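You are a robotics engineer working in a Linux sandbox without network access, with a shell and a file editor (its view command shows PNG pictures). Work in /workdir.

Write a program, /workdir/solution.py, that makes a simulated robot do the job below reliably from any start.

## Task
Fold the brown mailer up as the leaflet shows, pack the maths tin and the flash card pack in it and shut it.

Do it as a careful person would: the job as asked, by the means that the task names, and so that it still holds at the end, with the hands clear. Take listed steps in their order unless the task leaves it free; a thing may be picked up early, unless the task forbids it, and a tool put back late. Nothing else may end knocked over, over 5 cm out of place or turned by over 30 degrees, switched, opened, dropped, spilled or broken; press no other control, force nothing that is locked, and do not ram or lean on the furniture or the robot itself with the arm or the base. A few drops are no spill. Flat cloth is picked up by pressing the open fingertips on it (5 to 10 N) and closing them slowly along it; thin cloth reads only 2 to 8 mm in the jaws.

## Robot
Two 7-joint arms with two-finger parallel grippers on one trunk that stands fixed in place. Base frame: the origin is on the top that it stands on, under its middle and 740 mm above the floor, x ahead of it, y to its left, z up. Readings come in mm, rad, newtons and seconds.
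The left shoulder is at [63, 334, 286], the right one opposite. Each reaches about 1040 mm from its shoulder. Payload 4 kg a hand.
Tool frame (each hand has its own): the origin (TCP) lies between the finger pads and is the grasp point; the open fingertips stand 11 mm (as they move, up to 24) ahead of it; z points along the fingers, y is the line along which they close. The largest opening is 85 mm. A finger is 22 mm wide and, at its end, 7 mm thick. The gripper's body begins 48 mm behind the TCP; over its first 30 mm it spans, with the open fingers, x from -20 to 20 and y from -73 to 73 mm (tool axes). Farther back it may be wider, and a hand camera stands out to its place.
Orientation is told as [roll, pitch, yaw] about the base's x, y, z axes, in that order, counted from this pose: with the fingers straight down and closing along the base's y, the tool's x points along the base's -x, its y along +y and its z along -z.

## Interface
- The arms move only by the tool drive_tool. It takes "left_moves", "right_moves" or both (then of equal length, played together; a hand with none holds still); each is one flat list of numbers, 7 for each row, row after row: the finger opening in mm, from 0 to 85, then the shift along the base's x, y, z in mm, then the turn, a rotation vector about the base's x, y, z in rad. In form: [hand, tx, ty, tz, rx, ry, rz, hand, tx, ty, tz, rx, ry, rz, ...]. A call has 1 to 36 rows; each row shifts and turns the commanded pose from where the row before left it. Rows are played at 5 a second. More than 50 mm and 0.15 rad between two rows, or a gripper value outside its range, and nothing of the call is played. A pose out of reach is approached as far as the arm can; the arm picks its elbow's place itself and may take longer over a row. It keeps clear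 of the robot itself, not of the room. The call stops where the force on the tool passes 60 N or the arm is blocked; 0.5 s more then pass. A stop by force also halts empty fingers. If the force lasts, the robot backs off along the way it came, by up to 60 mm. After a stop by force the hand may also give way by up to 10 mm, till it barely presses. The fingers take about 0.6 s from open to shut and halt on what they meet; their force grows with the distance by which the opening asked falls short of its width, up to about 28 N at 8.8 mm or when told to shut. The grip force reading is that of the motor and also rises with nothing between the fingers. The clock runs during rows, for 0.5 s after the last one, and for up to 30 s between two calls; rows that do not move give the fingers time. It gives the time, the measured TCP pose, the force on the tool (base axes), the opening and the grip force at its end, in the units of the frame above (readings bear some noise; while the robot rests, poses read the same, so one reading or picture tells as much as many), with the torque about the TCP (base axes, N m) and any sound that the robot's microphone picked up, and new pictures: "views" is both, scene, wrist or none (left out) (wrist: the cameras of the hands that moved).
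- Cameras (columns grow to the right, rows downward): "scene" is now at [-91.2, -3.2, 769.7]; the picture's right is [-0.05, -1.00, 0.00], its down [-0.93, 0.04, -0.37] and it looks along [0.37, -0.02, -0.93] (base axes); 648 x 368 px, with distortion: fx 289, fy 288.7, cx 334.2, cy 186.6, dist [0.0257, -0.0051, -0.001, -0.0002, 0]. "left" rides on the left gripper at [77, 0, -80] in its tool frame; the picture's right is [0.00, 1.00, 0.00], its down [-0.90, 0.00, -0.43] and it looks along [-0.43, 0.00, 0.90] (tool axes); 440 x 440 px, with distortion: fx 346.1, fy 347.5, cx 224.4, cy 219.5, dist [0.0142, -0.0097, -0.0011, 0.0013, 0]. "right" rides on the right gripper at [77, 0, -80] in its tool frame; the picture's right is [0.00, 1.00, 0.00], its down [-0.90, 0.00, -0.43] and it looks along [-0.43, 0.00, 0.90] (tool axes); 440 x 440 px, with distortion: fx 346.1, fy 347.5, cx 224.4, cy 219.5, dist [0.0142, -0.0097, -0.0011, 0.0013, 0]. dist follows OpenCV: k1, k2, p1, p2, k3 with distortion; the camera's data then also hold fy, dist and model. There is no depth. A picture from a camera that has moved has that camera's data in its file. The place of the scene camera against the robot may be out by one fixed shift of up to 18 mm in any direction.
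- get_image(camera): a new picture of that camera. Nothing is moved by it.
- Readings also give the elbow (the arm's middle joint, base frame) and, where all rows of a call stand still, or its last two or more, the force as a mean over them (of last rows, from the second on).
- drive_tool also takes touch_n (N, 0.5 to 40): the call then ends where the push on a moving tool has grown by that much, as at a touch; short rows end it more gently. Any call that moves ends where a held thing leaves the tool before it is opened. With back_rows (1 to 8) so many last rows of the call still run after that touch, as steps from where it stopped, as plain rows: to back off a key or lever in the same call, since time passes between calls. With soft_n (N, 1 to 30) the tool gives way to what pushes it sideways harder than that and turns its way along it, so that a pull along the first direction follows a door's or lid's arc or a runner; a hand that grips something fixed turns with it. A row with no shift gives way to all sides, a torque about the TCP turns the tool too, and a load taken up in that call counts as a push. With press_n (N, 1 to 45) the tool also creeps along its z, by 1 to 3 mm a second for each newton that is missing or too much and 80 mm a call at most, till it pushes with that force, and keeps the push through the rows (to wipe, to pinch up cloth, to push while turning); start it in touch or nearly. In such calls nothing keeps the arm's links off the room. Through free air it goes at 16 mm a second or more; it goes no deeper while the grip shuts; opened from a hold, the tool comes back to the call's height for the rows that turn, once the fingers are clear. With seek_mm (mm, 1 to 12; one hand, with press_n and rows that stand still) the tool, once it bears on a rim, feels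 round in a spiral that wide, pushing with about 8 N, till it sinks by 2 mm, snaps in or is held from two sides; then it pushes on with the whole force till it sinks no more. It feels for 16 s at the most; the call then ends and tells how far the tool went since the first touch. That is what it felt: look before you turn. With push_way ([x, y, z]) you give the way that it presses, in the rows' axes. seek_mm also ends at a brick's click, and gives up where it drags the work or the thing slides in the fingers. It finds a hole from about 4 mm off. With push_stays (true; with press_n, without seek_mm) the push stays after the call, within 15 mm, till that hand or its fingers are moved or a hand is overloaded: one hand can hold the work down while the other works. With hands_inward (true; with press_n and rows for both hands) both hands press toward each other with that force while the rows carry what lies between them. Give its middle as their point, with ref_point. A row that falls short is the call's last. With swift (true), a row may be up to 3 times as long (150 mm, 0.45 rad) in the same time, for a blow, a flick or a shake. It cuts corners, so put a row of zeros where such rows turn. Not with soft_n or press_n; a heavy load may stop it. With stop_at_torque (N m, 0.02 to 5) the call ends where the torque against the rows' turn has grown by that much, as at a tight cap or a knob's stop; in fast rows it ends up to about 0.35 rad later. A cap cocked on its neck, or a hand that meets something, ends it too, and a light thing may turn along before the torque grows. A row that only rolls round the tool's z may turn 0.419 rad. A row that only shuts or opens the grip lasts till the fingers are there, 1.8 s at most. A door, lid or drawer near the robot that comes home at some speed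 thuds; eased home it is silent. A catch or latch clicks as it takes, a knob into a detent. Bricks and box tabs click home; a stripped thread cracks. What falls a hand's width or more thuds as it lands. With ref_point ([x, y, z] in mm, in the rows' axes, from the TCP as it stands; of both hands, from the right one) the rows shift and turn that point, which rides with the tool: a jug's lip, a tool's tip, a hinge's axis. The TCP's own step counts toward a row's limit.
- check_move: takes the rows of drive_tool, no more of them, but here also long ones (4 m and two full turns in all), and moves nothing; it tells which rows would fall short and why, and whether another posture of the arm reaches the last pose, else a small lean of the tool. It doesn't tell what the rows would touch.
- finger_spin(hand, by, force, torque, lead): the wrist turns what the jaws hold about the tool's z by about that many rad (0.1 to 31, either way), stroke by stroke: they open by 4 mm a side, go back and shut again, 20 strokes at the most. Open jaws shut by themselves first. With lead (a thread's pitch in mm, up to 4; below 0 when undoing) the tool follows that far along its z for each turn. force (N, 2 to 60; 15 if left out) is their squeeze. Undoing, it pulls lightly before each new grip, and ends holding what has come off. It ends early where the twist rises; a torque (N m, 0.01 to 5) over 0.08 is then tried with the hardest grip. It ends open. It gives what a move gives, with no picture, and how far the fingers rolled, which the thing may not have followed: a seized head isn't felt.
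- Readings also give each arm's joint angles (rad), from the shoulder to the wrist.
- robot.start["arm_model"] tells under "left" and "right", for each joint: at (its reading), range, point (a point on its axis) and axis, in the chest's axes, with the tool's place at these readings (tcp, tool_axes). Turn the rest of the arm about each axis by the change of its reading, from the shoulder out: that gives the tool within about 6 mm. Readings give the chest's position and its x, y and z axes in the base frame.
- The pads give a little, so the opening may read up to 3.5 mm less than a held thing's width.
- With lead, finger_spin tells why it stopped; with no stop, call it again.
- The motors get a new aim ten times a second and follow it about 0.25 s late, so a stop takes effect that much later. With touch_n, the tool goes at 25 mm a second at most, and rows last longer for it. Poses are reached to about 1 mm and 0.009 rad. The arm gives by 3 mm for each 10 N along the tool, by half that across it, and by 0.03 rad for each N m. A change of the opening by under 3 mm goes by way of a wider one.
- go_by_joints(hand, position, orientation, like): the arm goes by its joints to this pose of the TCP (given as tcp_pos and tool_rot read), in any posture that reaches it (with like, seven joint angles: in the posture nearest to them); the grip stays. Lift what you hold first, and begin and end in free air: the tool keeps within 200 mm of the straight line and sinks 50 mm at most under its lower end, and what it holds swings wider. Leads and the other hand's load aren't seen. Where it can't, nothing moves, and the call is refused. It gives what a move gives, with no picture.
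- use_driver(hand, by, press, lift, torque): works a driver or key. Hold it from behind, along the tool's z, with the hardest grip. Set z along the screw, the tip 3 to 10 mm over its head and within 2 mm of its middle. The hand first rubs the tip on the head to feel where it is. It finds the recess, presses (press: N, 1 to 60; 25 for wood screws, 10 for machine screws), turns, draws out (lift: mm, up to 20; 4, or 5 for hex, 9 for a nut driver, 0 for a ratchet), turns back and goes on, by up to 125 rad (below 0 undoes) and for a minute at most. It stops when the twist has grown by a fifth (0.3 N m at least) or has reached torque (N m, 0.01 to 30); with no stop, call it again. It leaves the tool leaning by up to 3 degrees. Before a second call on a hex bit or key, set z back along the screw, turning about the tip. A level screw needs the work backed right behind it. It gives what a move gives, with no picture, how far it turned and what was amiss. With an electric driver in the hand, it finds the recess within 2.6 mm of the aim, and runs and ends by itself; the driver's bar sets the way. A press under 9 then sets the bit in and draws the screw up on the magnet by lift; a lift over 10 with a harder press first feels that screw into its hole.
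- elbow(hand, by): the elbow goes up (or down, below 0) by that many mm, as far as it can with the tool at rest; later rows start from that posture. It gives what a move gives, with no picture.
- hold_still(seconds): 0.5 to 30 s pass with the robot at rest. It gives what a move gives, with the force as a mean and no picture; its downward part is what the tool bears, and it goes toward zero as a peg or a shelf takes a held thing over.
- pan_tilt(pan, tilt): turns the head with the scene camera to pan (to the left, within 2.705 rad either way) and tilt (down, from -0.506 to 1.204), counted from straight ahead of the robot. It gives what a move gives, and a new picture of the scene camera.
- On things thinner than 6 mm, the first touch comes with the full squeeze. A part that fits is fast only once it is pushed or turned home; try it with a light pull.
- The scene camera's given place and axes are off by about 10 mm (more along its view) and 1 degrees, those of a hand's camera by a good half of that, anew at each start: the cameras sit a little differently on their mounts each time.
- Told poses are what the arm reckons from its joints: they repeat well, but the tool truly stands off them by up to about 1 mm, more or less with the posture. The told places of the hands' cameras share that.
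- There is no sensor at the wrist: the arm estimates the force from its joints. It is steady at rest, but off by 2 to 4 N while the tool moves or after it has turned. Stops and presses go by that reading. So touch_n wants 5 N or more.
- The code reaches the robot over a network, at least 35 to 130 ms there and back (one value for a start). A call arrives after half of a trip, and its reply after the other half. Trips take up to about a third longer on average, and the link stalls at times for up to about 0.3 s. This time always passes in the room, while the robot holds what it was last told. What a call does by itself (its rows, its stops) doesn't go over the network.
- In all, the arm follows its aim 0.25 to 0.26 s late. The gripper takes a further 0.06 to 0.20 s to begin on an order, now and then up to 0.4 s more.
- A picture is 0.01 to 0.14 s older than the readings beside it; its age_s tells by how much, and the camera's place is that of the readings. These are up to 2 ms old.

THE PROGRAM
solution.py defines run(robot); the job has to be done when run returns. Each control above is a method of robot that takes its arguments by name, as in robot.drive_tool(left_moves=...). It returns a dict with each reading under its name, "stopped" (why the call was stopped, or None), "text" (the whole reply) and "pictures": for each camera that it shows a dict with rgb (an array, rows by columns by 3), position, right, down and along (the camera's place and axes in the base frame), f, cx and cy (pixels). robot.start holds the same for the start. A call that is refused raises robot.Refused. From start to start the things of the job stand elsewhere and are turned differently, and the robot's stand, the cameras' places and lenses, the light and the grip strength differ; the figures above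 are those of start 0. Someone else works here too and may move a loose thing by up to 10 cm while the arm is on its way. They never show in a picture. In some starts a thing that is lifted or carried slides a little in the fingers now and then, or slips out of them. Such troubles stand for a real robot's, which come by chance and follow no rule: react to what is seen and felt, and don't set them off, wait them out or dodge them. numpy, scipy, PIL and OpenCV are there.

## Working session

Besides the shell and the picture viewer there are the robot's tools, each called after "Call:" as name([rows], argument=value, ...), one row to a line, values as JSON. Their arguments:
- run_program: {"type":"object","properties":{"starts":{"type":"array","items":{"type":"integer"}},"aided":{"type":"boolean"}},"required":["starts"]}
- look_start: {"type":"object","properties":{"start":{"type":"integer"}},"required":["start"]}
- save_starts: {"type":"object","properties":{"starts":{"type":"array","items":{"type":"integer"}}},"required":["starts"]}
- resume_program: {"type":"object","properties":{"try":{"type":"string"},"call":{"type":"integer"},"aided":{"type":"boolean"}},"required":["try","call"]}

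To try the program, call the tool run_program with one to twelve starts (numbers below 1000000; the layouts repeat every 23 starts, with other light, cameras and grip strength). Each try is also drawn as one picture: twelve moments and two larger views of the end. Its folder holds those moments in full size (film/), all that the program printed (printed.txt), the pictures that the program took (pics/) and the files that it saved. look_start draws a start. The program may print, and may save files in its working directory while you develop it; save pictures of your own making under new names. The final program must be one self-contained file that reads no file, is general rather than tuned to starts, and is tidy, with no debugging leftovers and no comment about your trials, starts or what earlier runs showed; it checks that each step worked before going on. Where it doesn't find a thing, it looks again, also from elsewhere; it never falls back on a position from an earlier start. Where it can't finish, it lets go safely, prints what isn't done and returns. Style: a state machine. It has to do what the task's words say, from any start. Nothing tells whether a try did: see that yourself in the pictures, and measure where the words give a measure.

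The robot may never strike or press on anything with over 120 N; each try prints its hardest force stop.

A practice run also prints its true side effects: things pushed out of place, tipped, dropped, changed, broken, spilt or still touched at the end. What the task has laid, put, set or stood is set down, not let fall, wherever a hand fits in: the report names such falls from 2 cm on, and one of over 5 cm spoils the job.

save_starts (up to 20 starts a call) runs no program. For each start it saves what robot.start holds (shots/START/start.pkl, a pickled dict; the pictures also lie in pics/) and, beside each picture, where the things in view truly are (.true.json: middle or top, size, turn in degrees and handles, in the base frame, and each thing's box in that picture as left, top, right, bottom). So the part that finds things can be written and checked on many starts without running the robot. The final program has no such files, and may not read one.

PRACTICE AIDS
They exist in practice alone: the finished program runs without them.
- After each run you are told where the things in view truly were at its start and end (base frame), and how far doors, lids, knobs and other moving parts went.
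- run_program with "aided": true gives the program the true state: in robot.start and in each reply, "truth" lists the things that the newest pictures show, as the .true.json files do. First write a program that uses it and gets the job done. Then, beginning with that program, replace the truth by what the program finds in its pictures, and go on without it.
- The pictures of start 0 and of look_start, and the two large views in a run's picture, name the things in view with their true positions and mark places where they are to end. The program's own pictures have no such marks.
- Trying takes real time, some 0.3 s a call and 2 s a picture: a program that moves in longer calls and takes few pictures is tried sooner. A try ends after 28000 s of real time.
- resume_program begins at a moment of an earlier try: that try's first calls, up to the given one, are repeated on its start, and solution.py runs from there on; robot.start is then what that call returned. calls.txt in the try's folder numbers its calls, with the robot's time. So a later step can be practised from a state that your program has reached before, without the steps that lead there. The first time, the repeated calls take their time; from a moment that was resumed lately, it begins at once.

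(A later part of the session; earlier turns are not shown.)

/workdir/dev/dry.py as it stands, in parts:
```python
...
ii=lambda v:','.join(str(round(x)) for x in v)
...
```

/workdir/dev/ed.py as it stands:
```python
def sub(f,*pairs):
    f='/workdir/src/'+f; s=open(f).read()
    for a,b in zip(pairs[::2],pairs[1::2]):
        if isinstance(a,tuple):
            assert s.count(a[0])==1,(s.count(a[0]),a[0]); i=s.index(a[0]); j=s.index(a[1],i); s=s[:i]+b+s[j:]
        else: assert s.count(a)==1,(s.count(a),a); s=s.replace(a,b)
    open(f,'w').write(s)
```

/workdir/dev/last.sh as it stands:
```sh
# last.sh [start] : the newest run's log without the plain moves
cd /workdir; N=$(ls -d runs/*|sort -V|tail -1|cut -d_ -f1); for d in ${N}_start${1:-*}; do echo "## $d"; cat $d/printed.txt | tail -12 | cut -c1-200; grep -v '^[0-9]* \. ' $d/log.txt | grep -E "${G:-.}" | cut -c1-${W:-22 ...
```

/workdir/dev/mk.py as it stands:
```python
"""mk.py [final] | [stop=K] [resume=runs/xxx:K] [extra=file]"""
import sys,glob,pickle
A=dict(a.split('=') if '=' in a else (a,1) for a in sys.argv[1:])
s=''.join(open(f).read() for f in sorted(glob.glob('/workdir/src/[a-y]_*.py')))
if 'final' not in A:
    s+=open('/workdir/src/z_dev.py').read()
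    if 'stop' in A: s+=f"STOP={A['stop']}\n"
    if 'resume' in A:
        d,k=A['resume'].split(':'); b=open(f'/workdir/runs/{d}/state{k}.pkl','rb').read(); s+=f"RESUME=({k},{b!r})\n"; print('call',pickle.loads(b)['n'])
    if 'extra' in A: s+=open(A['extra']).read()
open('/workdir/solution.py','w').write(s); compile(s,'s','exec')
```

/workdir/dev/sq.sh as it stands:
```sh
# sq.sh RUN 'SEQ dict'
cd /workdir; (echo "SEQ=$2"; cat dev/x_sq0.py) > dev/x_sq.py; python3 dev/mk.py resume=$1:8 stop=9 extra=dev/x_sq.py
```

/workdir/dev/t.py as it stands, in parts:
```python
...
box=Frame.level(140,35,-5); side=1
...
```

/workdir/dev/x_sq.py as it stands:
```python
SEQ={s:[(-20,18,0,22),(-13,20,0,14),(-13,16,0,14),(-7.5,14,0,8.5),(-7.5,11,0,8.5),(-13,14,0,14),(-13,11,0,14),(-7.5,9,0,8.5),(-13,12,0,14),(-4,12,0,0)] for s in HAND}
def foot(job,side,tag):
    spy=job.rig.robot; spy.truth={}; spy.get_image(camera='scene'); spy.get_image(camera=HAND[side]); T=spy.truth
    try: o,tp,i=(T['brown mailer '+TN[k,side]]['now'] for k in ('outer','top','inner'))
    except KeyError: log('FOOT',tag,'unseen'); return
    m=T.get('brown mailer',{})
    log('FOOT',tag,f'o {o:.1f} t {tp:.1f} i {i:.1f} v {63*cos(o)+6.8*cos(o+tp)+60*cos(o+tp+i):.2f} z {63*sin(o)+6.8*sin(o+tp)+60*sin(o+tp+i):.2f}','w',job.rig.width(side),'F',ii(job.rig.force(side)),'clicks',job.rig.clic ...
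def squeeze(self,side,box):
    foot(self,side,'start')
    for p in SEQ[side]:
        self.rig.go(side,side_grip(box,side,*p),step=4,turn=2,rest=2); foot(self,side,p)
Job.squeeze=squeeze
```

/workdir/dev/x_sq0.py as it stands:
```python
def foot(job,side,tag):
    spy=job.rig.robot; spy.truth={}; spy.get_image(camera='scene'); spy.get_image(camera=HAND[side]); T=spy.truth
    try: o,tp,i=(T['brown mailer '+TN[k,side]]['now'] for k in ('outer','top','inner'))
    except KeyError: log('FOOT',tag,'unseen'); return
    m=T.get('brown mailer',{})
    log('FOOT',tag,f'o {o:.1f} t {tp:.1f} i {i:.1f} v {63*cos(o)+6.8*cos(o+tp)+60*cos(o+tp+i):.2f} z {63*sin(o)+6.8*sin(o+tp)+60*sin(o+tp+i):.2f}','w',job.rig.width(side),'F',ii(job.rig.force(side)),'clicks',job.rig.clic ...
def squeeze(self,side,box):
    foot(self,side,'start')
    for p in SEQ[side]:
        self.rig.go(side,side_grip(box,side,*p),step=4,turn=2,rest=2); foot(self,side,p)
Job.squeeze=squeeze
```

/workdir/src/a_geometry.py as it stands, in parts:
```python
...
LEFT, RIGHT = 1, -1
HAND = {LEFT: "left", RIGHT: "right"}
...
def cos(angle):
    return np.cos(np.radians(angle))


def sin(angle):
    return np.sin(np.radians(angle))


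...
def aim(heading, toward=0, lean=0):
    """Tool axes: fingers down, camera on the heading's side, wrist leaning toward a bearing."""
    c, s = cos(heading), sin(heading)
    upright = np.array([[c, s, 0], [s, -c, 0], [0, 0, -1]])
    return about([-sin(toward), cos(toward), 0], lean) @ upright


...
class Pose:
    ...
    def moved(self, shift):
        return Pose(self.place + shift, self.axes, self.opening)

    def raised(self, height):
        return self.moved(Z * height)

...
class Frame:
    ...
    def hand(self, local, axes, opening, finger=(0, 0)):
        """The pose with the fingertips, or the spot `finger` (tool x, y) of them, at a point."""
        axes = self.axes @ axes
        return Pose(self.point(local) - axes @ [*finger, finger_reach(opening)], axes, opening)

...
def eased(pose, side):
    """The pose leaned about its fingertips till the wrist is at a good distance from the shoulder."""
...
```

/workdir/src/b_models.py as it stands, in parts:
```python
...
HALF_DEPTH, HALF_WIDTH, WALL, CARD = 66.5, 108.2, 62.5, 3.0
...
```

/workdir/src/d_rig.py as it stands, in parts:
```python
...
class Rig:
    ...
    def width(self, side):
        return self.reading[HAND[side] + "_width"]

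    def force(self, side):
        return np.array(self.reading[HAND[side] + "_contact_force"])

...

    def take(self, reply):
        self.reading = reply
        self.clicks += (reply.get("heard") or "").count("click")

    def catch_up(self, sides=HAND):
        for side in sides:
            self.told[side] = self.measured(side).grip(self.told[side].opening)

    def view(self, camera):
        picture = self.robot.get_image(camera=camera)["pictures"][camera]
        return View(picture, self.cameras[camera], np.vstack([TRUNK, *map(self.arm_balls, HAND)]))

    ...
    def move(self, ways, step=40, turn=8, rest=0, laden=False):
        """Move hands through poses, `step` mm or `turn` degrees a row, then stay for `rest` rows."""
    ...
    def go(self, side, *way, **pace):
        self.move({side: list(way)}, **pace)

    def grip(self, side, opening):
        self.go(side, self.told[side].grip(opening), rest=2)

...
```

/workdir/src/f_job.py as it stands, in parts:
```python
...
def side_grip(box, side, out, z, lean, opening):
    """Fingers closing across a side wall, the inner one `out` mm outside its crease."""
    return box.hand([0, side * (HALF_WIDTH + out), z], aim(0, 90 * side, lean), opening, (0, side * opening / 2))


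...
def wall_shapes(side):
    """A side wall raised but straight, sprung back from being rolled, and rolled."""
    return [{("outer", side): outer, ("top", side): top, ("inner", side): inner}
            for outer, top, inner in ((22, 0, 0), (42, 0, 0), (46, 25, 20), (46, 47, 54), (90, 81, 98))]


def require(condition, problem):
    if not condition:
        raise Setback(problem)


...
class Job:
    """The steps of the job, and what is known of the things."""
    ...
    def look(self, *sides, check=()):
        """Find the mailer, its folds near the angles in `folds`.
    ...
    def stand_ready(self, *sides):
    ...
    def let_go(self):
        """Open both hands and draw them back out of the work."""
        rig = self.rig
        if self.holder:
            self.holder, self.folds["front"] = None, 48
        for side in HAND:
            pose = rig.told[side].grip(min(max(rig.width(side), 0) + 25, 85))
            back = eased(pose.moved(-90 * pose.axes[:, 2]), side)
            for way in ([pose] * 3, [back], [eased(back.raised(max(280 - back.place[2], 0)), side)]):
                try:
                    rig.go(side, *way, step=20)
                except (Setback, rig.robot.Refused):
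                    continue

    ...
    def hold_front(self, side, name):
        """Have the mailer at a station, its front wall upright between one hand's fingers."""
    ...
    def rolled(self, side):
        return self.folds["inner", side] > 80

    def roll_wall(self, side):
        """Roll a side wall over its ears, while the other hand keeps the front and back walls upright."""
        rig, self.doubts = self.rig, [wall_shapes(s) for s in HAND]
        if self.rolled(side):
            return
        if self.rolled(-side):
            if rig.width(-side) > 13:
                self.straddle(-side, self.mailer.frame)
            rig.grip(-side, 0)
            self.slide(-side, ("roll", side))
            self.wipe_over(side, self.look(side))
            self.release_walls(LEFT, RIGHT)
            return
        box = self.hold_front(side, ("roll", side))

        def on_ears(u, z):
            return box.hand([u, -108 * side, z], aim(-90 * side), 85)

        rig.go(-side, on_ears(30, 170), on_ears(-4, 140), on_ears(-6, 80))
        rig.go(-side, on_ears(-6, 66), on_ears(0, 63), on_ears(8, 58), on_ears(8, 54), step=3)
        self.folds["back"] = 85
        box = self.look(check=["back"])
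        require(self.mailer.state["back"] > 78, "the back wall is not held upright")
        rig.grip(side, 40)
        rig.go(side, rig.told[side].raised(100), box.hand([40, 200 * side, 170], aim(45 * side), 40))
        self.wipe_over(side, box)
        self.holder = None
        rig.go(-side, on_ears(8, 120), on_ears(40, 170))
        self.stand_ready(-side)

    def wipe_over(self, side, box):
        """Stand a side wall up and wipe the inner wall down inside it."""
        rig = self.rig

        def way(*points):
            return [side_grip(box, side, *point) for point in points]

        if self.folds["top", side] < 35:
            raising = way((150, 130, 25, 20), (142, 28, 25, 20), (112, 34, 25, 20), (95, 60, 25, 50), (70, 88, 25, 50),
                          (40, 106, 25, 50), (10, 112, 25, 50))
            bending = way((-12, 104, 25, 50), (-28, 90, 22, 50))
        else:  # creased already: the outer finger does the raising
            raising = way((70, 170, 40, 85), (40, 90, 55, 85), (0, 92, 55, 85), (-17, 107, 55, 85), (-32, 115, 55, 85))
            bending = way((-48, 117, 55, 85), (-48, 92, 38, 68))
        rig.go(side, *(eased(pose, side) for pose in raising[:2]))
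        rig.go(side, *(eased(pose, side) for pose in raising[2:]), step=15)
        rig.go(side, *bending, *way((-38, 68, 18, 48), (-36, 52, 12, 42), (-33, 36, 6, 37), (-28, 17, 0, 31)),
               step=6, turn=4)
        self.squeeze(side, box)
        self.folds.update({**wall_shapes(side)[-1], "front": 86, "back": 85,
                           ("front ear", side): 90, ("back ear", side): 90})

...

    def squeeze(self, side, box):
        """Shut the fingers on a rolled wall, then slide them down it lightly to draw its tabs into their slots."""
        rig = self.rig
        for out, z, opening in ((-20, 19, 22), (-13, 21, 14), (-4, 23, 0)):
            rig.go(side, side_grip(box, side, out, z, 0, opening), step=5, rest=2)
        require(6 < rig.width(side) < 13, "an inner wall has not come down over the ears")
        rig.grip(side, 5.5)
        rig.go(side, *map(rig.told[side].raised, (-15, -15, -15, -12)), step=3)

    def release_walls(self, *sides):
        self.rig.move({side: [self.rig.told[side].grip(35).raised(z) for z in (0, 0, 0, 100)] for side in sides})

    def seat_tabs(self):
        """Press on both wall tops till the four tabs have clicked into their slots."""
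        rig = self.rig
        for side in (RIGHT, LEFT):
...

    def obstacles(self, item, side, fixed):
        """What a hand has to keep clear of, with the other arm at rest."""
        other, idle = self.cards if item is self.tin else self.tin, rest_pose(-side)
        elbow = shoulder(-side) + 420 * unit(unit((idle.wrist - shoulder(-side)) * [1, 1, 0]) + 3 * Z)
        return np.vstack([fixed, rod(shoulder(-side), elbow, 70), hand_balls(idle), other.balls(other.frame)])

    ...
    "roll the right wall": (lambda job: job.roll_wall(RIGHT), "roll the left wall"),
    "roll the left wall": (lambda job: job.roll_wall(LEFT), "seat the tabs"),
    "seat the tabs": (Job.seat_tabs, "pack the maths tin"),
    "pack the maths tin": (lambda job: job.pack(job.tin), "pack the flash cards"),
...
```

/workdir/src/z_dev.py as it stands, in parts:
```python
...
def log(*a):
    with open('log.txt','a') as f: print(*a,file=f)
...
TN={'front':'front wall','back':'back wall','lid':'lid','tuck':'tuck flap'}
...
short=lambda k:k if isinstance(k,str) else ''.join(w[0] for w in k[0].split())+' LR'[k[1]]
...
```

```bash
cd /workdir; G='FOOT|!!|LOOK' sh dev/last.sh
```

```text
## runs/051_start5
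The mailer is folded, packed and shut.
145 LOOK 2 0.96 229,-12,15 err 2,1,0 front=89/89 back=65/64 feL=82/85 beL=82/78 oL=38/38 feR=82/84 beR=79/80 oR=32/35
148 LOOK 1 0.99 230,-13,15 err 2,-1,0 front=90/89 back=81 feL=82/86 beL=82/78 oL=38/38 feR=82/85 beR=82/80 oR=38/35
FOOT start o 89.9 t 70.2 i 89.2 v -27.49 z 9.19 w 31.5 F -3,-1,-4 clicks 0 tilt 0 tipz 16.5
FOOT (-20, 18, 0, 22) o 88.9 t 69.2 i 96.4 v -21.13 z 7.71 w 22.9 F -4,2,-6 clicks 0 tilt 0 tipz 17.1
FOOT (-13, 20, 0, 14) o 89.6 t 69.1 i 105.4 v -12.06 z 5.79 w 14.5 F -2,1,-4 clicks 0 tilt 1 tipz 18.9
FOOT (-13, 16, 0, 14) o 89.6 t 69.2 i 105.5 v -11.86 z 5.75 w 14.1 F -2,1,-1 clicks 0 tilt 0 tipz 16.1
FOOT (-7.5, 14, 0, 8.5) o 90.0 t 68.8 i 111.2 v -6.34 z 5.46 w 9.7 F -4,2,4 clicks 0 tilt 0 tipz 15.2
FOOT (-7.5, 11, 0, 8.5) o 90.0 t 69.0 i 111.0 v -6.35 z 5.44 w 9.7 F -3,1,0 clicks 0 tilt 0 tipz 11.2
FOOT (-13, 14, 0, 14) o 89.7 t 65.7 i 109.4 v -11.29 z 6.08 w 14.5 F -2,0,-4 clicks 0 tilt 0 tipz 13.0
FOOT (-13, 11, 0, 14) o 89.8 t 64.9 i 109.9 v -11.57 z 6.17 w 14.5 F 0,0,-4 clicks 0 tilt 0 tipz 10.4
FOOT (-7.5, 9, 0, 8.5) o 90.2 t 65.5 i 114.3 v -6.42 z 5.80 w 9.2 F -3,1,-2 clicks 0 tilt 0 tipz 8.7
FOOT (-13, 12, 0, 14) o 89.8 t 63.7 i 111.0 v -11.62 z 6.31 w 14.5 F -2,-1,-5 clicks 0 tilt 0 tipz 11.1
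FOOT (-4, 12, 0, 0) o 90.2 t 64.4 i 115.4 v -6.36 z 5.92 w 9.2 F -3,2,-4 clicks 0 tilt 0 tipz 10.3
186 !! roll_wall:1141 stopped in row 3 (left hand): the held thing left the tool; th
192 LOOK 2 1.00 229,11,-15 err 1,0,0 front=89/89 back=84/84 feL=82/84 beL=82/78 oL=35 feR=89/90 beR=90/90 oR=92/90 tR=81/64 iR=98/115
FOOT start o 88.7 t 90.3 i 64.1 v -32.52 z 9.59 w 31.9 F 1,-2,-3 clicks 0 tilt 0 tipz 18.0
FOOT (-20, 18, 0, 22) o 89.0 t 90.4 i 73.4 v -23.44 z 5.74 w 22.9 F 0,-3,-3 clicks 0 tilt 0 tipz 18.2
FOOT (-13, 20, 0, 14) o 89.2 t 75.2 i 96.0 v -15.68 z 5.66 w 16.4 F 2,0,-3 clicks 0 tilt 0 tipz 20.2
FOOT (-13, 16, 0, 14) o 89.2 t 75.0 i 96.4 v -15.46 z 5.65 w 16.4 F 1,2,5 clicks 0 tilt 0 tipz 19.3
FOOT (-7.5, 14, 0, 8.5) o 89.9 t 72.1 i 108.1 v -6.25 z 5.10 w 9.2 F -2,-1,10 clicks 0 tilt 0 tipz 18.8
FOOT (-7.5, 11, 0, 8.5) o 90.0 t 72.7 i 107.5 v -6.28 z 5.02 w 9.2 F -1,0,17 clicks 0 tilt 0 tipz 18.8
FOOT (-13, 14, 0, 14) o 89.8 t 73.8 i 105.3 v -7.46 z 4.93 w 14.1 F 2,3,-4 clicks 0 tilt 0 tipz 14.0
FOOT (-13, 11, 0, 14) o 89.8 t 74.1 i 105.0 v -7.47 z 4.90 w 14.1 F 1,2,-2 clicks 0 tilt 0 tipz 11.8
FOOT (-7.5, 9, 0, 8.5) o 89.8 t 75.8 i 104.4 v -6.37 z 4.69 w 9.2 F 1,0,-1 clicks 0 tilt 0 tipz 9.8
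FOOT (-13, 12, 0, 14) o 89.7 t 76.2 i 103.0 v -7.42 z 4.67 w 14.5 F 1,1,-4 clicks 0 tilt 0 tipz 12.0
FOOT (-4, 12, 0, 0) o 90.0 t 76.6 i 103.7 v -6.30 z 4.58 w 9.2 F 1,2,-4 clicks 0 tilt 0 tipz 11.8
```

```bash
cd /workdir; python3 - <<'EOF'
s=open('dev/x_sq0.py').read()
s=s.replace("spy.get_image(camera=HAND[side]);","spy.get_image(camera=HAND[side]); spy.get_image(camera=HAND[-side]);").replace(",'tilt',m.get('tilt'),",",*[f\"{short(k)} {T.get('brown mailer '+TN[k],{}).get('now')}\" for k in ('front','back',('front ear',side),('back ear',side))],")
open('dev/x_sq0.py','w').write(s)
EOF
sed -i 's/stop=9/stop=${STOP:-9}/' dev/sq.sh; STOP=8 sh dev/sq.sh 048_start5 '{s:[(-20,18,0,22),(-13,20,0,14),(-13,16,0,14),(-7.5,14,0,8.5),(-13,14,0,14),(-4,12,0,0)] for s in HAND}'; for d in runs/048_* runs/045_*; do echo $d; sed -n '/== 8/,/== 11/p' $d/log.txt | grep LOOK | sed -E 's/.*(front=[^ ]+) (back=[^ ]+).*/\1 \2/' | head -5| tr '\n' '|'; echo; done
```

```text
call 142
runs/048_start1
front=89/89 back=65/64|front=91/90 back=85|front=84/84 back=84|front=85/84 back=85/84|front=89/89 back=87/84|
runs/048_start12
front=90/90 back=66/65|front=92/90 back=85|front=87/86 back=88/88|front=87 back=88|front=85/84 back=88|
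runs/048_start14
front=90/89 back=66/65|front=92/90 back=90|front=53/52 back=71|front=47/52 back=73/72|front=77/82 back=66/66|
runs/048_start3
front=91/89 back=64/64|front=92/90 back=85|front=83/84 back=84|front=85/84 back=84/84|front=90/89 back=84/84|
runs/048_start4
front=90/89 back=65/65|front=92/90 back=85|front=84/84 back=87|front=86/84 back=85/87|front=91/89 back=84/84|
runs/048_start5
front=90/89 back=65/64|front=91/90 back=85|front=84/84 back=84/84|front=86 back=84|front=86 back=84|
runs/048_start6
front=91/89 back=63/63|front=91/90 back=85|front=87/86 back=86/87|front=87 back=86|front=85/84 back=86|
runs/048_start7
front=91/89 back=62/62|front=92/90 back=90|front=85/84 back=85/85|front=87 back=85|front=87 back=85|
runs/045_start10
front=90/89 back=64/64|front=92/90 back=90|front=85/84 back=85/85|front=87 back=84|front=87 back=84|
runs/045_start11
front=91/89 back=64/64|front=92/90 back=90|front=85/84 back=88/88|front=87 back=86|front=85/84 back=85|
runs/045_start13
front=91/89 back=63/64|front=92/90 back=90/84|front=85/84 back=86/86|front=86 back=85|front=86/84 back=85|
runs/045_start17
front=88/89 back=65/64|front=92/90 back=90|front=84/84 back=87/87|front=87 back=86|front=84/84 back=85|
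runs/045_start21
front=90/89 back=64/64|front=91/90 back=85|front=84/84 back=87/87|front=86 back=86|front=86 back=84|
runs/045_start9
front=89/89 back=63/63|front=90/90 back=85|front=84/84 back=86/86|front=85 back=85|front=85 back=83|
```

Call:
resume_program(try="048_start5", call=142, aided=true)

```text
start 5: the program ran to its end; ended at 332 s after 40 calls; force stops 0; side effects: kit box left side is still touched; kit box left inner is still touched; picture: runs/052_start5/film.png
truly, at the start (base frame, mm): brown mailer middle [256.0, 94.0, 2.0], turned 65.0 degrees; maths tin middle [249.0, -200.0, 9.0], turned -146.0 degrees; brown mailer inside top [253.0, 96.0, 3.0], turned 65.0 degrees; flash card pack middle [255.0, 473.0, 9.0], turned -67.0 degrees; brown mailer front wall middle [345.0, 52.0, 2.0], turned to 0.0 degrees (shut 90.0, open 0.0); brown mailer left front ear middle [286.0, -69.0, 2.0], turned to -0.0 degrees (shut 90.0, open 0.0); brown mailer right inner wall middle [346.0, 283.0, 2.0], turned to 0.0 degrees (shut 90.0, open 0.0); brown mailer left outer wall middle [196.0, -32.0, 2.0], turned to 0.0 degrees (shut 90.0, open 0.0); brown mailer left wall top middle [181.0, -64.0, 2.0], turned to 0.0 degrees (shut 90.0, open 0.0); brown mailer right wall top middle [331.0, 252.0, 2.0], turned to 0.0 degrees (shut 90.0, open 0.0); brown mailer right front ear middle [402.0, 175.0, 2.0], turned to -0.0 degrees (shut 90.0, open 0.0); brown mailer left inner wall middle [167.0, -95.0, 2.0], turned to 0.0 degrees (shut 90.0, open 0.0); brown mailer right outer wall middle [316.0, 221.0, 2.0], turned to 0.0 degrees (shut 90.0, open 0.0); brown mailer back wall middle [168.0, 136.0, 2.0], turned to -0.0 degrees (shut 90.0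, open 0.0); brown mailer left back ear middle [111.0, 14.0, 2.0], turned to 0.0 degrees (shut 90.0, open 0.0); brown mailer right back ear middle [227.0, 258.0, 2.0], turned to 0.0 degrees (shut 90.0, open 0.0)
truly, at the end (base frame, mm): brown mailer middle [229.0, -12.0, 2.0], turned 105.0 degrees; maths tin middle [301.0, -340.0, 9.0], turned -151.0 degrees; brown mailer inside top [225.0, -13.0, 3.0], turned 105.0 degrees; flash card pack middle [255.0, 473.0, 9.0], turned -67.0 degrees; brown mailer left inner wall middle [255.0, -111.0, 36.0], turned to 112.8 degrees (shut 90.0, open 0.0); brown mailer left outer wall middle [256.0, -117.0, 33.0], turned to 90.1 degrees (shut 90.0, open 0.0); brown mailer left wall top middle [255.0, -114.0, 66.0], turned to 67.2 degrees (shut 90.0, open 0.0); brown mailer left front ear middle [294.0, -104.0, 35.0], turned to 89.7 degrees (shut 90.0, open 0.0); brown mailer front wall middle [297.0, 5.0, 33.0], turned to 83.4 degrees (shut 90.0, open 0.0); brown mailer left lid wing middle [181.0, -150.0, 130.0], turned to 1.2 degrees (shut 90.0, open 0.0); brown mailer back wall middle [161.0, -30.0, 33.0], turned to 83.6 degrees (shut 90.0, open 0.0); brown mailer lid middle [150.0, -33.0, 129.0], turned to -0.4 degrees (shut 90.0, open 0.0); brown mailer right front ear middle [240.0, 102.0, 35.0], turned to 83.9 degrees (shut 90.0, open 0.0); brown mailer right back ear middle [161.0, 85.0, 35.0], turned to 77.6 degrees (shut 90.0, open 0.0); brown mailer tuck flap middle [139.0, -36.0, 221.0], turned to -0.6 degrees (shut 90.0, open 0.0); brown mailer right outer wall middle [195.0, 117.0, 21.0], turned to 36.8 degrees (shut 90.0, open 0.0)
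truly, parts that move: brown mailer front wall turns from 90 (shut) to 0 (open) degrees: 0 at the start, 0 to 90.4 on the way, 83.4 at the end; brown mailer left front ear turns from 90 (shut) to 0 (open) degrees: -0 at the start, -0 to 89.8 on the way, 89.7 at the end; brown mailer right inner wall turns from 90 (shut) to 0 (open) degrees: 0 at the start, 0 to 1.4 on the way, 1.2 at the end; brown mailer left outer wall turns from 90 (shut) to 0 (open) degrees: 0 at the start, 0 to 90.1 on the way, 90.1 at the end; brown mailer left wall top turns from 90 (shut) to 0 (open) degrees: 0 at the start, 0 to 73.7 on the way, 67.2 at the end; brown mailer right wall top turns from 90 (shut) to 0 (open) degrees: 0 at the start, 0 to 1.3 on the way, 1.2 at the end; brown mailer right front ear turns from 90 (shut) to 0 (open) degrees: -0 at the start, -0 to 90.6 on the way, 83.9 at the end; brown mailer left inner wall turns from 90 (shut) to 0 (open) degrees: 0 at the start, 0 to 112.8 on the way, 112.8 at the end
The mailer is folded, packed and shut.
```

```bash
cd /workdir; G='FOOT|!!|LOOK' sh dev/last.sh; ls runs/052_start5/pics | tail -12
```

```text
## runs/052_start5
The mailer is folded, packed and shut.
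145 LOOK 2 0.97 229,-12,15 err 1,0,0 front=90/89 back=65/64 feL=82/85 beL=82/78 oL=38/38 feR=82/85 beR=79/80 oR=33/35
148 LOOK 1 0.99 230,-13,15 err 2,-1,0 front=91/90 back=79 feL=82/86 beL=82/78 oL=38/38 feR=82/85 beR=82/80 oR=37/35
FOOT start o 89.9 t 73.7 i 84.8 v -28.50 z 9.13 w 31.3 F -2,0,-4 clicks 0 front 90.4 back 83.8 feR 89.6 beR 89.6 tipz 16.4
157 !! squeeze:1515 stopped in row 3 (right hand): the held thing left the tool; t
FOOT (-20, 18, 0, 22) o 89.0 t 68.8 i 96.4 v -21.53 z 7.83 w 22.5 F -1,0,-4 clicks 0 front 83.0 back 83.0 feR 89.4 beR None tipz 17.6
FOOT (-13, 20, 0, 14) o 89.7 t 69.5 i 106.0 v -11.05 z 5.62 w 13.7 F -2,-3,-5 clicks 0 front 83.2 back None feR 89.8 beR None tipz 19.7
FOOT (-13, 16, 0, 14) o 89.7 t 69.4 i 106.2 v -10.94 z 5.63 w 13.7 F -2,-5,-1 clicks 0 front 83.3 back None feR 89.8 beR None tipz 17.3
FOOT (-7.5, 14, 0, 8.5) o 90.0 t 69.2 i 110.8 v -6.36 z 5.41 w 9.7 F -4,-1,1 clicks 0 front 83.5 back None feR 89.8 beR None tipz 16.3
FOOT (-13, 14, 0, 14) o 89.7 t 66.7 i 108.6 v -11.13 z 5.95 w 14.1 F -2,0,-4 clicks 0 front 83.4 back None feR 89.6 beR None tipz 14.5
FOOT (-4, 12, 0, 0) o 90.1 t 67.2 i 112.8 v -6.28 z 5.62 w 9.7 F -1,0,4 clicks 0 front 83.4 back None feR 89.7 beR None tipz 13.8
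207_scene.json
207_scene.png
208_right.json
208_right.png
209_left.json
209_left.png
211_scene.json
211_scene.png
212_right.json
212_right.png
213_left.json
213_left.png
```

```bash
cd /workdir; ls runs/052_start5/pics/*.png | head -30 | tr '\n' ' '; grep -E "roll_wall" runs/052_start5/log.txt | cut -c1-100; cat dev/mont.py
```

```text
runs/052_start5/pics/174_left.png runs/052_start5/pics/176_scene.png runs/052_start5/pics/177_left.png runs/052_start5/pics/180_scene.png runs/052_start5/pics/187_scene.png runs/052_start5/pics/188_right.png runs/052_start5/pics/189_left.png runs/052_start5/pics/191_scene.png runs/052_start5/pics/192_right.png runs/052_start5/pics/193_left.png runs/052_start5/pics/195_scene.png runs/052_start5/pics/196_right.png runs/052_start5/pics/197_left.png runs/052_start5/pics/199_scene.png runs/052_start5/pics/200_right.png runs/052_start5/pics/201_left.png runs/052_start5/pics/203_scene.png runs/052_start5/pics/204_right.png runs/052_start5/pics/205_left.png runs/052_start5/pics/207_scene.png runs/052_start5/pics/208_right.png runs/052_start5/pics/209_left.png runs/052_start5/pics/211_scene.png runs/052_start5/pics/212_right.png runs/052_start5/pics/213_left.png 146 . 297.8 dr roll_wall:1132 l p 196,91,92 F 0,-1,-1 w 85.3 q 63,19,3,135,-3,27,-162 
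147 . 301.2 dr roll_wall:1133 l p 211,95,71 F 1,2,9 w 87.1 q 62,23,6,136,-6,21,-156 
149 . 303.7 dr roll_wall:1137 r p 311,-70,54 F -1,-1,-4 w 39.9 q 47,30,10,126,-31,24,-86 
150 . 306.1 dr roll_wall:1138 r p 319,-198,192 F -3,0,-3 w 39.9 q 42,6,17,124,-3,50,-53 
181 . 328.7 dr roll_wall:1141 l p 240,101,179 F -1,-1,-3 w 85.3 q 60,8,10,125,-2,47,-153 
import sys,cv2,numpy as np,os
# mont.py cols scale gain files...
cols=int(sys.argv[1]); sc=float(sys.argv[2]); g=float(sys.argv[3]); ims=[]
for f in sys.argv[4:]:
    im=cv2.imread(f); im=np.clip(im*g,0,255).astype('uint8'); im=cv2.resize(im,None,fx=sc,fy=sc,interpolation=cv2.INTER_CUBIC if sc>1 else cv2.INTER_AREA)
    cv2.putText(im,os.path.basename(f)[:-4],(4,16),0,0.5,(0,255,255),1); ims.append(im)
h=max(i.shape[0] for i in ims); w=max(i.shape[1] for i in ims)
out=np.zeros((h*-(-len(ims)//cols),w*cols,3),'uint8')
for k,i in enumerate(ims): out[k//cols*h:k//cols*h+i.shape[0],k%cols*w:k%cols*w+i.shape[1]]=i
cv2.imwrite('/workdir/pics/a.png',out)
```

```bash
cd /workdir; P=runs/052_start5/pics; python3 - <<'EOF'
import cv2,numpy as np
P='/workdir/runs/052_start5/pics/'
a=[cv2.resize(cv2.imread(P+n)[130:280,230:420],(557,440),interpolation=cv2.INTER_CUBIC) for n in ('180_scene.png','191_scene.png')]
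b=[cv2.imread(P+n) for n in ('189_left.png','193_left.png')]
cv2.imwrite('/workdir/pics/a.png',np.clip(np.vstack([np.hstack([x,y]) for x,y in zip(a,b)])*1.8,0,255).astype('uint8'))
EOF
```

```text
(no output)
```

View /workdir/pics/a.png

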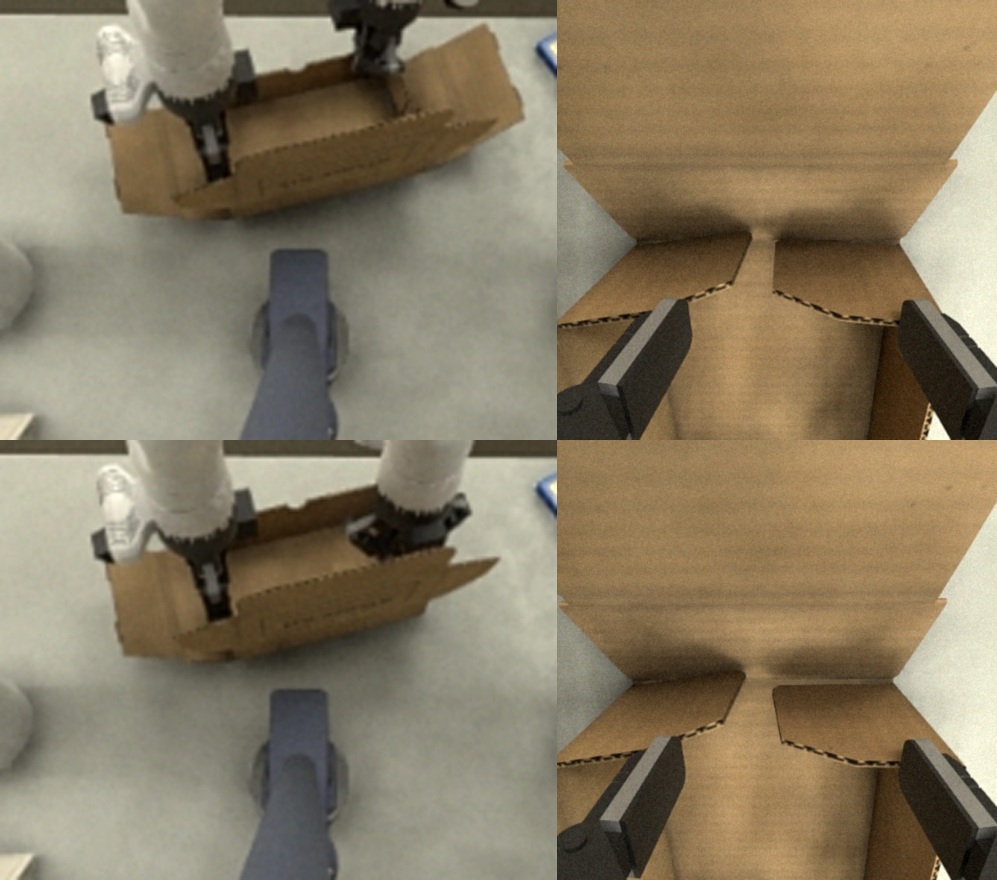

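```bash
cd /workdir; python3 - <<'EOF'
import sys; sys.path.insert(0,'dev')
from ed import sub
sub('f_job.py',('        def on_ears(u, z):','        self.folds["back"] = 85'),'''        def on_ears(*points):
            return [box.hand([u, -108 * side, z], aim(-90 * side), opening) for u, z, opening in points]

        rig.go(-side, *on_ears((30, 170, 85), (-8, 140, 85), (-11, 80, 85)))
        rig.go(-side, *on_ears((-11, 66, 85), (-4.5, 63, 72), (2, 56.5, 60)), step=3)
''','rig.go(-side, on_ears(8, 120), on_ears(40, 170))','rig.go(-side, *on_ears((8, 120, 60), (40, 170, 60)))')
EOF
sh dev/sq.sh 048_start5 '{s:[(-20,18,0,22),(-13,20,0,14),(-7.5,18,0,8.5),(-13,17,0,14),(-4,14,0,0)] for s in HAND}'
```

```text
call 142
```

Call:
resume_program(try="048_start5", call=142, aided=true)

```text
start 5: the program ran to its end; ended at 357 s after 67 calls; force stops 0; side effects: none; picture: runs/053_start5/film.png
truly, at the start (base frame, mm): brown mailer middle [256.0, 94.0, 2.0], turned 65.0 degrees; maths tin middle [249.0, -200.0, 9.0], turned -146.0 degrees; brown mailer inside top [253.0, 96.0, 3.0], turned 65.0 degrees; flash card pack middle [255.0, 473.0, 9.0], turned -67.0 degrees; brown mailer front wall middle [345.0, 52.0, 2.0], turned to 0.0 degrees (shut 90.0, open 0.0); brown mailer left front ear middle [286.0, -69.0, 2.0], turned to -0.0 degrees (shut 90.0, open 0.0); brown mailer right inner wall middle [346.0, 283.0, 2.0], turned to 0.0 degrees (shut 90.0, open 0.0); brown mailer left outer wall middle [196.0, -32.0, 2.0], turned to 0.0 degrees (shut 90.0, open 0.0); brown mailer left wall top middle [181.0, -64.0, 2.0], turned to 0.0 degrees (shut 90.0, open 0.0); brown mailer right wall top middle [331.0, 252.0, 2.0], turned to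 0.0 degrees (shut 90.0, open 0.0); brown mailer right front ear middle [402.0, 175.0, 2.0], turned to -0.0 degrees (shut 90.0, open 0.0); brown mailer left inner wall middle [167.0, -95.0, 2.0], turned to 0.0 degrees (shut 90.0, open 0.0); brown mailer right outer wall middle [316.0, 221.0, 2.0], turned to 0.0 degrees (shut 90.0, open 0.0); brown mailer back wall middle [168.0, 136.0, 2.0], turned to -0.0 degrees (shut 90.0, open 0.0); brown mailer left back ear middle [111.0, 14.0, 2.0], turned to 0.0 degrees (shut 90.0, open 0.0); brown mailer right back ear middle [227.0, 258.0, 2.0], turned to 0.0 degrees (shut 90.0, open 0.0)
truly, at the end (base frame, mm): brown mailer middle [227.0, 12.0, 2.0], turned 75.0 degrees; maths tin middle [301.0, -340.0, 9.0], turned -151.0 degrees; brown mailer inside top [223.0, 13.0, 3.0], turned 75.0 degrees; flash card pack middle [255.0, 473.0, 9.0], turned -67.0 degrees; brown mailer right wall top middle [254.0, 113.0, 65.0], turned to 76.9 degrees (shut 90.0, open 0.0); brown mailer left wall top middle [199.0, -90.0, 65.0], turned to 80.2 degrees (shut 90.0, open 0.0); brown mailer right lid wing middle [185.0, 148.0, 131.0], turned to 1.0 degrees (shut 90.0, open 0.0); brown mailer left lid wing middle [122.0, -85.0, 131.0], turned to 1.2 degrees (shut 90.0, open 0.0); brown mailer right inner wall middle [253.0, 110.0, 35.0], turned to 102.2 degrees (shut 90.0, open 0.0); brown mailer left inner wall middle [200.0, -86.0, 35.0], turned to 99.1 degrees (shut 90.0, open 0.0); brown mailer right outer wall middle [255.0, 117.0, 33.0], turned to 89.7 degrees (shut 90.0, open 0.0); brown mailer left outer wall middle [198.0, -93.0, 33.0], turned to 89.6 degrees (shut 90.0, open 0.0); brown mailer right front ear middle [293.0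, 103.0, 35.0], turned to 89.6 degrees (shut 90.0, open 0.0); brown mailer left front ear middle [238.0, -100.0, 35.0], turned to 89.6 degrees (shut 90.0, open 0.0); brown mailer lid middle [153.0, 32.0, 129.0], turned to -0.3 degrees (shut 90.0, open 0.0); brown mailer tuck flap middle [146.0, 34.0, 222.0], turned to -0.6 degrees (shut 90.0, open 0.0)
truly, parts that move: brown mailer front wall turns from 90 (shut) to 0 (open) degrees: 0 at the start, 0 to 89.6 on the way, 84.1 at the end; brown mailer left front ear turns from 90 (shut) to 0 (open) degrees: -0 at the start, -0 to 89.6 on the way, 89.6 at the end; brown mailer right inner wall turns from 90 (shut) to 0 (open) degrees: 0 at the start, 0 to 105 on the way, 102.2 at the end; brown mailer left outer wall turns from 90 (shut) to 0 (open) degrees: 0 at the start, 0 to 90 on the way, 89.6 at the end; brown mailer left wall top turns from 90 (shut) to 0 (open) degrees: 0 at the start, 0 to 97.9 on the way, 80.2 at the end; brown mailer right wall top turns from 90 (shut) to 0 (open) degrees: 0 at the start, 0 to 90.5 on the way, 76.9 at the end; brown mailer right front ear turns from 90 (shut) to 0 (open) degrees: -0 at the start, -0 to 89.6 on the way, 89.6 at the end; brown mailer left inner wall turns from 90 (shut) to 0 (open) degrees: 0 at the start, 0 to 109.5 on the way, 99.1 at the end
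The mailer is folded, packed and shut.
```

```bash
cd /workdir; G='FOOT|!!|LOOK' sh dev/last.sh; grep -E "roll_wall" runs/053_start5/log.txt | cut -c1-100
```

```text
## runs/053_start5
The mailer is folded, packed and shut.
145 LOOK 2 0.96 229,-12,15 err 2,1,0 front=89/89 back=65/64 feL=82/85 beL=82/78 oL=38/38 feR=82/84 beR=79/80 oR=32/35
148 LOOK 1 1.00 230,-11,15 err 2,1,0 front=91/89 back=85 feL=82/84 beL=82/78 oL=32/29 feR=82/84 beR=82/80 oR=35/34
FOOT start o 89.0 t 97.9 i 58.2 v -30.91 z 7.75 w 31.9 F -2,0,-3 clicks 0 front 88.0 back 86.3 feR 89.5 beR 89.5 tipz 16.3
FOOT (-20, 18, 0, 22) o 89.1 t 95.7 i 66.1 v -25.42 z 5.73 w 24.8 F -4,2,-4 clicks 0 front 88.0 back 86.4 feR 89.5 beR None tipz 17.8
FOOT (-13, 20, 0, 14) o 89.1 t 77.8 i 91.9 v -17.29 z 5.68 w 18.1 F 0,-1,-4 clicks 0 front 88.1 back None feR 89.5 beR None tipz 19.6
FOOT (-7.5, 18, 0, 8.5) o 90.0 t 70.6 i 109.5 v -6.31 z 5.26 w 9.7 F -3,-2,1 clicks 0 front 87.4 back None feR 89.6 beR None tipz 19.1
FOOT (-13, 17, 0, 14) o 89.7 t 77.5 i 101.7 v -7.45 z 4.52 w 14.5 F -2,-1,-6 clicks 0 front 87.4 back None feR 89.6 beR None tipz 16.2
FOOT (-4, 14, 0, 0) o 90.0 t 78.5 i 101.9 v -6.24 z 4.36 w 9.2 F -3,0,5 clicks 0 front 87.4 back None feR 89.6 beR None tipz 15.7
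182 LOOK 2 0.94 229,12,-15 err 2,0,0 front=84/84 back=86/86 feL=82/84 beL=82/79 oL=30 feR=89/90 beR=90/90 oR=92/90 tR=81/79 iR=98/101
FOOT start o 89.9 t 90.5 i 65.7 v -31.00 z 8.10 w 31.3 F 0,-3,0 clicks 2 front 84.7 back 85.9 feL 89.6 beL 89.6 tipz 18.9
189 !! squeeze:1515 stopped in row 3 (left hand): the held thing left the tool; th
FOOT (-20, 18, 0, 22) o 88.8 t 78.1 i 86.6 v -22.34 z 7.00 w 22.5 F 1,-2,-3 clicks 2 front 84.6 back 85.9 feL 89.4 beL None tipz 19.5
FOOT (-13, 20, 0, 14) o 89.3 t 73.8 i 98.3 v -14.71 z 5.65 w 15.5 F 0,-4,-3 clicks 2 front 84.5 back 85.9 feL 89.5 beL None tipz 20.3
FOOT (-7.5, 18, 0, 8.5) o 89.8 t 75.2 i 105.0 v -6.35 z 4.76 w 9.2 F -1,-3,2 clicks 2 front 84.5 back 85.9 feL 89.6 beL None tipz 19.6
FOOT (-13, 17, 0, 14) o 89.7 t 75.4 i 103.7 v -7.50 z 4.76 w 14.5 F 0,0,-3 clicks 2 front 84.4 back 85.9 feL 89.6 beL None tipz 17.6
FOOT (-4, 14, 0, 0) o 89.8 t 76.8 i 103.5 v -6.29 z 4.58 w 9.2 F 0,-2,1 clicks 2 front 84.4 back 85.9 feL 89.6 beL None tipz 15.7
146 . 297.9 dr roll_wall:1132 l p 190,90,93 F 1,0,-1 w 85.3 q 62,19,1,135,-1,27,-165 
147 . 300.7 dr roll_wall:1133 l p 203,93,79 F -2,0,4 w 60.5 q 62,21,5,136,-5,24,-157 
149 . 303.1 dr roll_wall:1137 r p 312,-70,55 F -1,-1,-5 w 39.9 q 47,31,10,125,-30,25,-86 
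150 . 305.5 dr roll_wall:1138 r p 319,-195,192 F -2,-1,-3 w 39.9 q 42,7,17,123,-3,50,-53 
177 . 326.6 dr roll_wall:1141 l p 241,103,191 F 1,-1,-3 w 60.1 q 60,7,10,123,-2,50,-154 
179 . 330.6 dr roll_wall:1122 r p 257,-112,40 F -2,-1,0 w 9.2 q 58,30,14,135,-25,17,-8 
```

```bash
cd /workdir; python3 - <<'EOF'
import sys; sys.path.insert(0,'dev')
from ed import sub
sub('f_job.py',('    def roll_wall(self, side):','    def wipe_over'),'''    def roll_wall(self, side):
        """Roll a side wall over its ears and press it down till its two tabs click into their slots."""
        rig, self.doubts = self.rig, [wall_shapes(side)]
        box = self.hold_front(side, ("roll", side))
        self.hold_ears_down(-side, box)
        box = self.look(check=["back"])
        require(self.mailer.state["back"] > 78, "the back wall is not held upright")
        rig.grip(side, 40)
        rig.go(side, rig.told[side].raised(100), box.hand([40, 200 * side, 170], aim(45 * side), 40))
        if self.rolled(side):
            rig.go(side, eased(side_grip(box, side, -28, 140, 0, 40), side), side_grip(box, side, -28, 80, 0, 40))
            rig.go(side, side_grip(box, side, -28, 17, 0, 36), step=15)
        else:
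            self.wipe_over(side, box)
        self.squeeze(side, box)
        self.folds.update({**wall_shapes(side)[-1], "front": 86, ("front ear", side): 90, ("back ear", side): 90})
        box = self.look(side, check=self.doubts)
        require(self.rolled(side), "a side wall has come undone")
        self.press_wall(side, box, 0)
        require(rig.clicks >= 2 * sum(map(self.rolled, HAND)), "the tabs have not clicked home")
        self.holder = None
        rig.move({s: [rig.told[s].moved(box.axes @ shift) for shift in ((5, 0, 60), (40, 0, 110))] for s in HAND})
        self.stand_ready(LEFT, RIGHT)

    def hold_ears_down(self, side, box):
        """Keep the front and back walls upright, so that their ears leave room for the wall that goes over them."""
        rig, back = self.rig, np.clip(self.mailer.state["back"], 66, 80)

        def on_ears(angle, above=0, ahead=0):
            rear = 35 * sin(angle) - 58 * cos(angle) - HALF_DEPTH
            place = [(35.5 + rear) / 2 + ahead, 108 * side, 35 * cos(angle) + 58 * sin(angle) - 2 + above]
            return box.hand(place, aim(90 * side), min(28.5 - rear, 85))

        rig.go(side, on_ears(back, 105, 40))
        if self.rolled(side):
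            self.press_wall(side, box, 90 * side)
        else:
            rig.go(side, on_ears(back, 75), on_ears(back, 14))
            rig.go(side, *map(on_ears, np.linspace(back, 90, 3)), step=3)
        self.folds["back"] = 85

    def press_wall(self, side, box, heading):
        for heights, step in (([100, 76], 30), ([60.5], 4)):
            self.rig.go(side, *(box.hand([5, 103 * side, z], aim(heading), 0) for z in heights), step=step)

''',('''        self.squeeze(side, box)
        self.folds.update({**wall_shapes(side)[-1], "front": 86, "back": 85,''','    def obstacles'),'''
    def squeeze(self, side, box):
        """Lift the tabs across the floor to their slots, and ease the grip twice to let them sink in."""
        rig = self.rig
        for out, z, opening in ((-20, 19, 22), (-13, 22, 14)):
            rig.go(side, side_grip(box, side, out, z, 0, opening), step=4, rest=2)
        for z in (21, 17):
            rig.go(side, side_grip(box, side, -4, z, 0, 0), step=4, rest=2)
            require(6 < rig.width(side) < 13, "an inner wall has not come down over the ears")
            for out, below, opening in ((-8.5, 1, 10), (-10.5, 2, 14)):
                rig.go(side, side_grip(box, side, out, z - below, 0, opening), rest=2)
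        rig.go(side, side_grip(box, side, -46, 26, 0, 85), rest=2)
        rig.go(side, rig.told[side].raised(95), step=25)

''','''    "roll the left wall": (lambda job: job.roll_wall(LEFT), "seat the tabs"),
    "seat the tabs": (Job.seat_tabs, "pack the maths tin"),''','''    "roll the left wall": (lambda job: job.roll_wall(LEFT), "pack the maths tin"),''',
'''            self.holder, self.folds["front"] = None, 48
        for side in HAND:''','''            self.holder, self.folds["front"] = None, 84 if any(map(self.rolled, HAND)) else 48
        for side in HAND:''')
sub('d_rig.py','''        picture = self.robot.get_image(camera=camera)["pictures"][camera]
''','''        picture = self.listen(self.robot.get_image(camera=camera))["pictures"][camera]
''',('    def take(self','    def catch_up'),'''    def listen(self, reply):
        self.clicks += (reply.get("heard") or "").count("click")
        return reply

    def take(self, reply):
        self.reading = self.listen(reply)

''')
EOF
cat > dev/x_foot.py <<'EOF'
def foot(job,side,tag):
    spy=job.rig.robot; spy.truth={}; spy.get_image(camera='scene'); spy.get_image(camera=HAND[side]); T=spy.truth
    try: o,tp,i=(T['brown mailer '+TN[k,side]]['now'] for k in ('outer','top','inner'))
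    except KeyError: log('FOOT',tag,'unseen'); return
    log('FOOT',tag,f'o {o:.1f} t {tp:.1f} v {63*cos(o)+6.8*cos(o+tp)+60*cos(o+tp+i):.2f} z {63*sin(o)+6.8*sin(o+tp)+60*sin(o+tp+i):.2f}','w',job.rig.width(side),'F',ii(job.rig.force(side)),'cl',job.rig.clicks,*[f"{short(k)} {T.get('brown mailer '+TN[k],{}).get('now')}" for k in ('front','back')])
sq0=Job.squeeze
def squeeze(self,side,box):
    go=self.rig.go
    def go2(*a,**k): go(*a,**k); foot(self,side,a[-1].opening)
    foot(self,side,'start'); self.rig.go=go2
    try: sq0(self,side,box)
    finally: self.rig.go=go
Job.squeeze=squeeze
EOF
cat dev/dry.py | head -70
```

```text
"""Kinematic dry run: perfect vision, reports reach and clearance warnings."""
from vt import *
import vt
ii=lambda v:','.join(str(round(x)) for x in v)
class Fake:
    class Refused(Exception): pass
    def __init__(s,n): s.start=pickle.load(open(f'/workdir/shots/{n}/start.pkl','rb')); s.r=dict(s.start,text='',stopped=None); s.warn={}; s.t=0
    def pose(s,h): return Pose(s.r[h+'_tcp_pos'],rot_of(s.r[h+'_tool_rot']),s.r[h+'_width'])
    def check(s):
        f=sys._getframe(1)
        while not isinstance(f.f_locals.get('self'),Job): f=f.f_back
        P={k:s.pose(h) for k,h in HAND.items()}; B={k:hand_balls(p) for k,p in P.items()}; A=np.vstack(list(B.values()))
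        for n,v,lim in [('hands',gap(B[1],B[-1]),5),('trunk',gap(A,TRUNK),5),('table',(A[:,2]-A[:,3]).min(),-3)]+[('wrist'+HAND[k][0],np.linalg.norm(P[k].wrist-shoulder(k)),247) for k in P]:
            key=f'{f.f_code.co_name}:{f.f_lineno} {n}'
            if v<lim: s.warn[key]=min(s.warn.get(key,999),round(v))
    def drive_tool(s,**k):
        R={h:np.reshape(k[h+'_moves'],(-1,7)) for h in HAND.values() if h+'_moves' in k}
        for i in range(len(next(iter(R.values())))):
            for h,r in R.items():
                r=r[i]; assert np.linalg.norm(r[1:4])<=50 and np.linalg.norm(r[4:])<=.15 and 0<=r[0]<=85
                s.r[h+'_tcp_pos']=np.array(s.r[h+'_tcp_pos'])+r[1:4]; s.r[h+'_tool_rot']=(Rotation.from_rotvec(r[4:])*Rotation.from_euler('xyz',s.r[h+'_tool_rot'])).as_euler('xyz'); s.r[h+'_width']=r[0]
            s.check(); s.t+=.2
        s.t+=.7; return dict(s.r)
    def go_by_joints(s,hand,position,orientation,like): s.r[hand+'_tcp_pos']=position; s.r[hand+'_tool_rot']=orientation; s.check(); s.t+=4; return dict(s.r)
    def check_move(s,**k): return {'text':'every row is in reach'}
EDGE={9:275,6:335,7:335,10:335,11:335,18:335}
def dry(n,jig=None):
    r=Fake(n); j=Job(r); T=truth(n); m=T['brown mailer']; j.mailer.put(Frame.level(*m['centre'][:2],m['yaw']-90))
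    for it in j.items: it.put(Frame.level(*T[it.name]['centre'][:2],T[it.name]['yaw']))
    t=j.table=Table.__new__(Table); t.edge=EDGE.get(n,370); C=t.CELLS; y=m['centre'][1]; t.bare=np.uint8((C[...,0]<t.edge)&(C[...,1]>(-410 if y>90 else -520))&(C[...,1]<(480 if y<-50 else 600))&(np.hypot(C[...,0]-60,abs(C[...,1])-330)>55)&(np.hypot(C[...,0],C[...,1])>60))
    if jig and not jig(j): return
    j.look=lambda *a,**k:(j.mailer.state.update(j.folds),j.mailer.frame)[1]; j.views=lambda *a:[]; j.rig.view=lambda c:None; j.spot=lambda *a,**k:True; vt.require=lambda *a:0; j.rig.clicks=4
    hover=j.hover; out=[]
    def hv(item,ways):
        t=time.time(); h,w,g=hover(item,ways); out.append(f"{item.name[0]}({ii([*item.frame.origin[:2],item.frame.yaw])}){HAND[h.side][0]}{h.lean}>{'box' if g.origin[2] else ii([*g.origin[:2],g.yaw])}"+(f' {time.time()-t:.0f}s' if time.time()-t>2 else '')); return h,w,g
    j.hover=hv
    for s in HAND: j.rig.told[s]=rest_pose(s); r.r[HAND[s]+'_tcp_pos']=rest_pose(s).place; r.r[HAND[s]+'_tool_rot']=[0,0,np.radians(50*s+180)]
    try:
        for name in list(STATES)[1:]:
            if not jig or 'pack' in name or 'room' in name: STATES[name][0](j)
            elif 'seat' in name:
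                j.folds.update({"front":86,"back":85,**{(k,s):a for s in HAND for k,a in (('outer',90),('top',82),('inner',98),('front ear',90),('back ear',90))}}); j.mailer.put(j.station(('roll',1)))
    except Setback as e: out.append(f'FAIL {name} {e} '+str([ii(i.state.values()) for i in j.items]))
    return f"{n} {r.t:.0f}s "+' '.join(out)+' '+' '.join(f'[{k} {v}]' for k,v in r.warn.items())
if __name__=='__main__':
    for n in map(int,sys.argv[1:]) if sys.argv[1:] else range(23): print(dry(n),flush=True)
```

```bash
cd /workdir; sed -i "s/elif 'seat' in name/elif 'roll the left' in name/" dev/dry.py; cd dev; python3 dry.py 5 9 10 2>&1 | cut -c1-600; cd ..; python3 dev/mk.py resume=048_start5:8 stop=9 extra=dev/x_foot.py
```

```text
5 526s m(249,-200,-146)r16>260,-340,-150 m(260,-340,-150)l8>box f(255,473,-67)l16>box [shut:1369 hands 4]
9 524s f(74,208,-142)r8>180,320,0 m(177,-522,64)l-46>180,-260,60 2s m(180,-260,60)l0>box f(180,320,0)r8>box [raise_side:1104 wristr 238] [raise_side:1105 wristr 238] [wipe_over:1178 wristr 246] [wipe_over:1178 wristl 246] [shut:1369 hands 4]
10 568s m(7,-119,150)l0>220,-160,-150 m(220,-160,-150)r23>220,-360,180 m(220,-360,180)r30>240,-200,180 2s m(240,-200,180)r8>box f(218,460,-151)l16>box [shut:1369 hands 4]
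call 142
```

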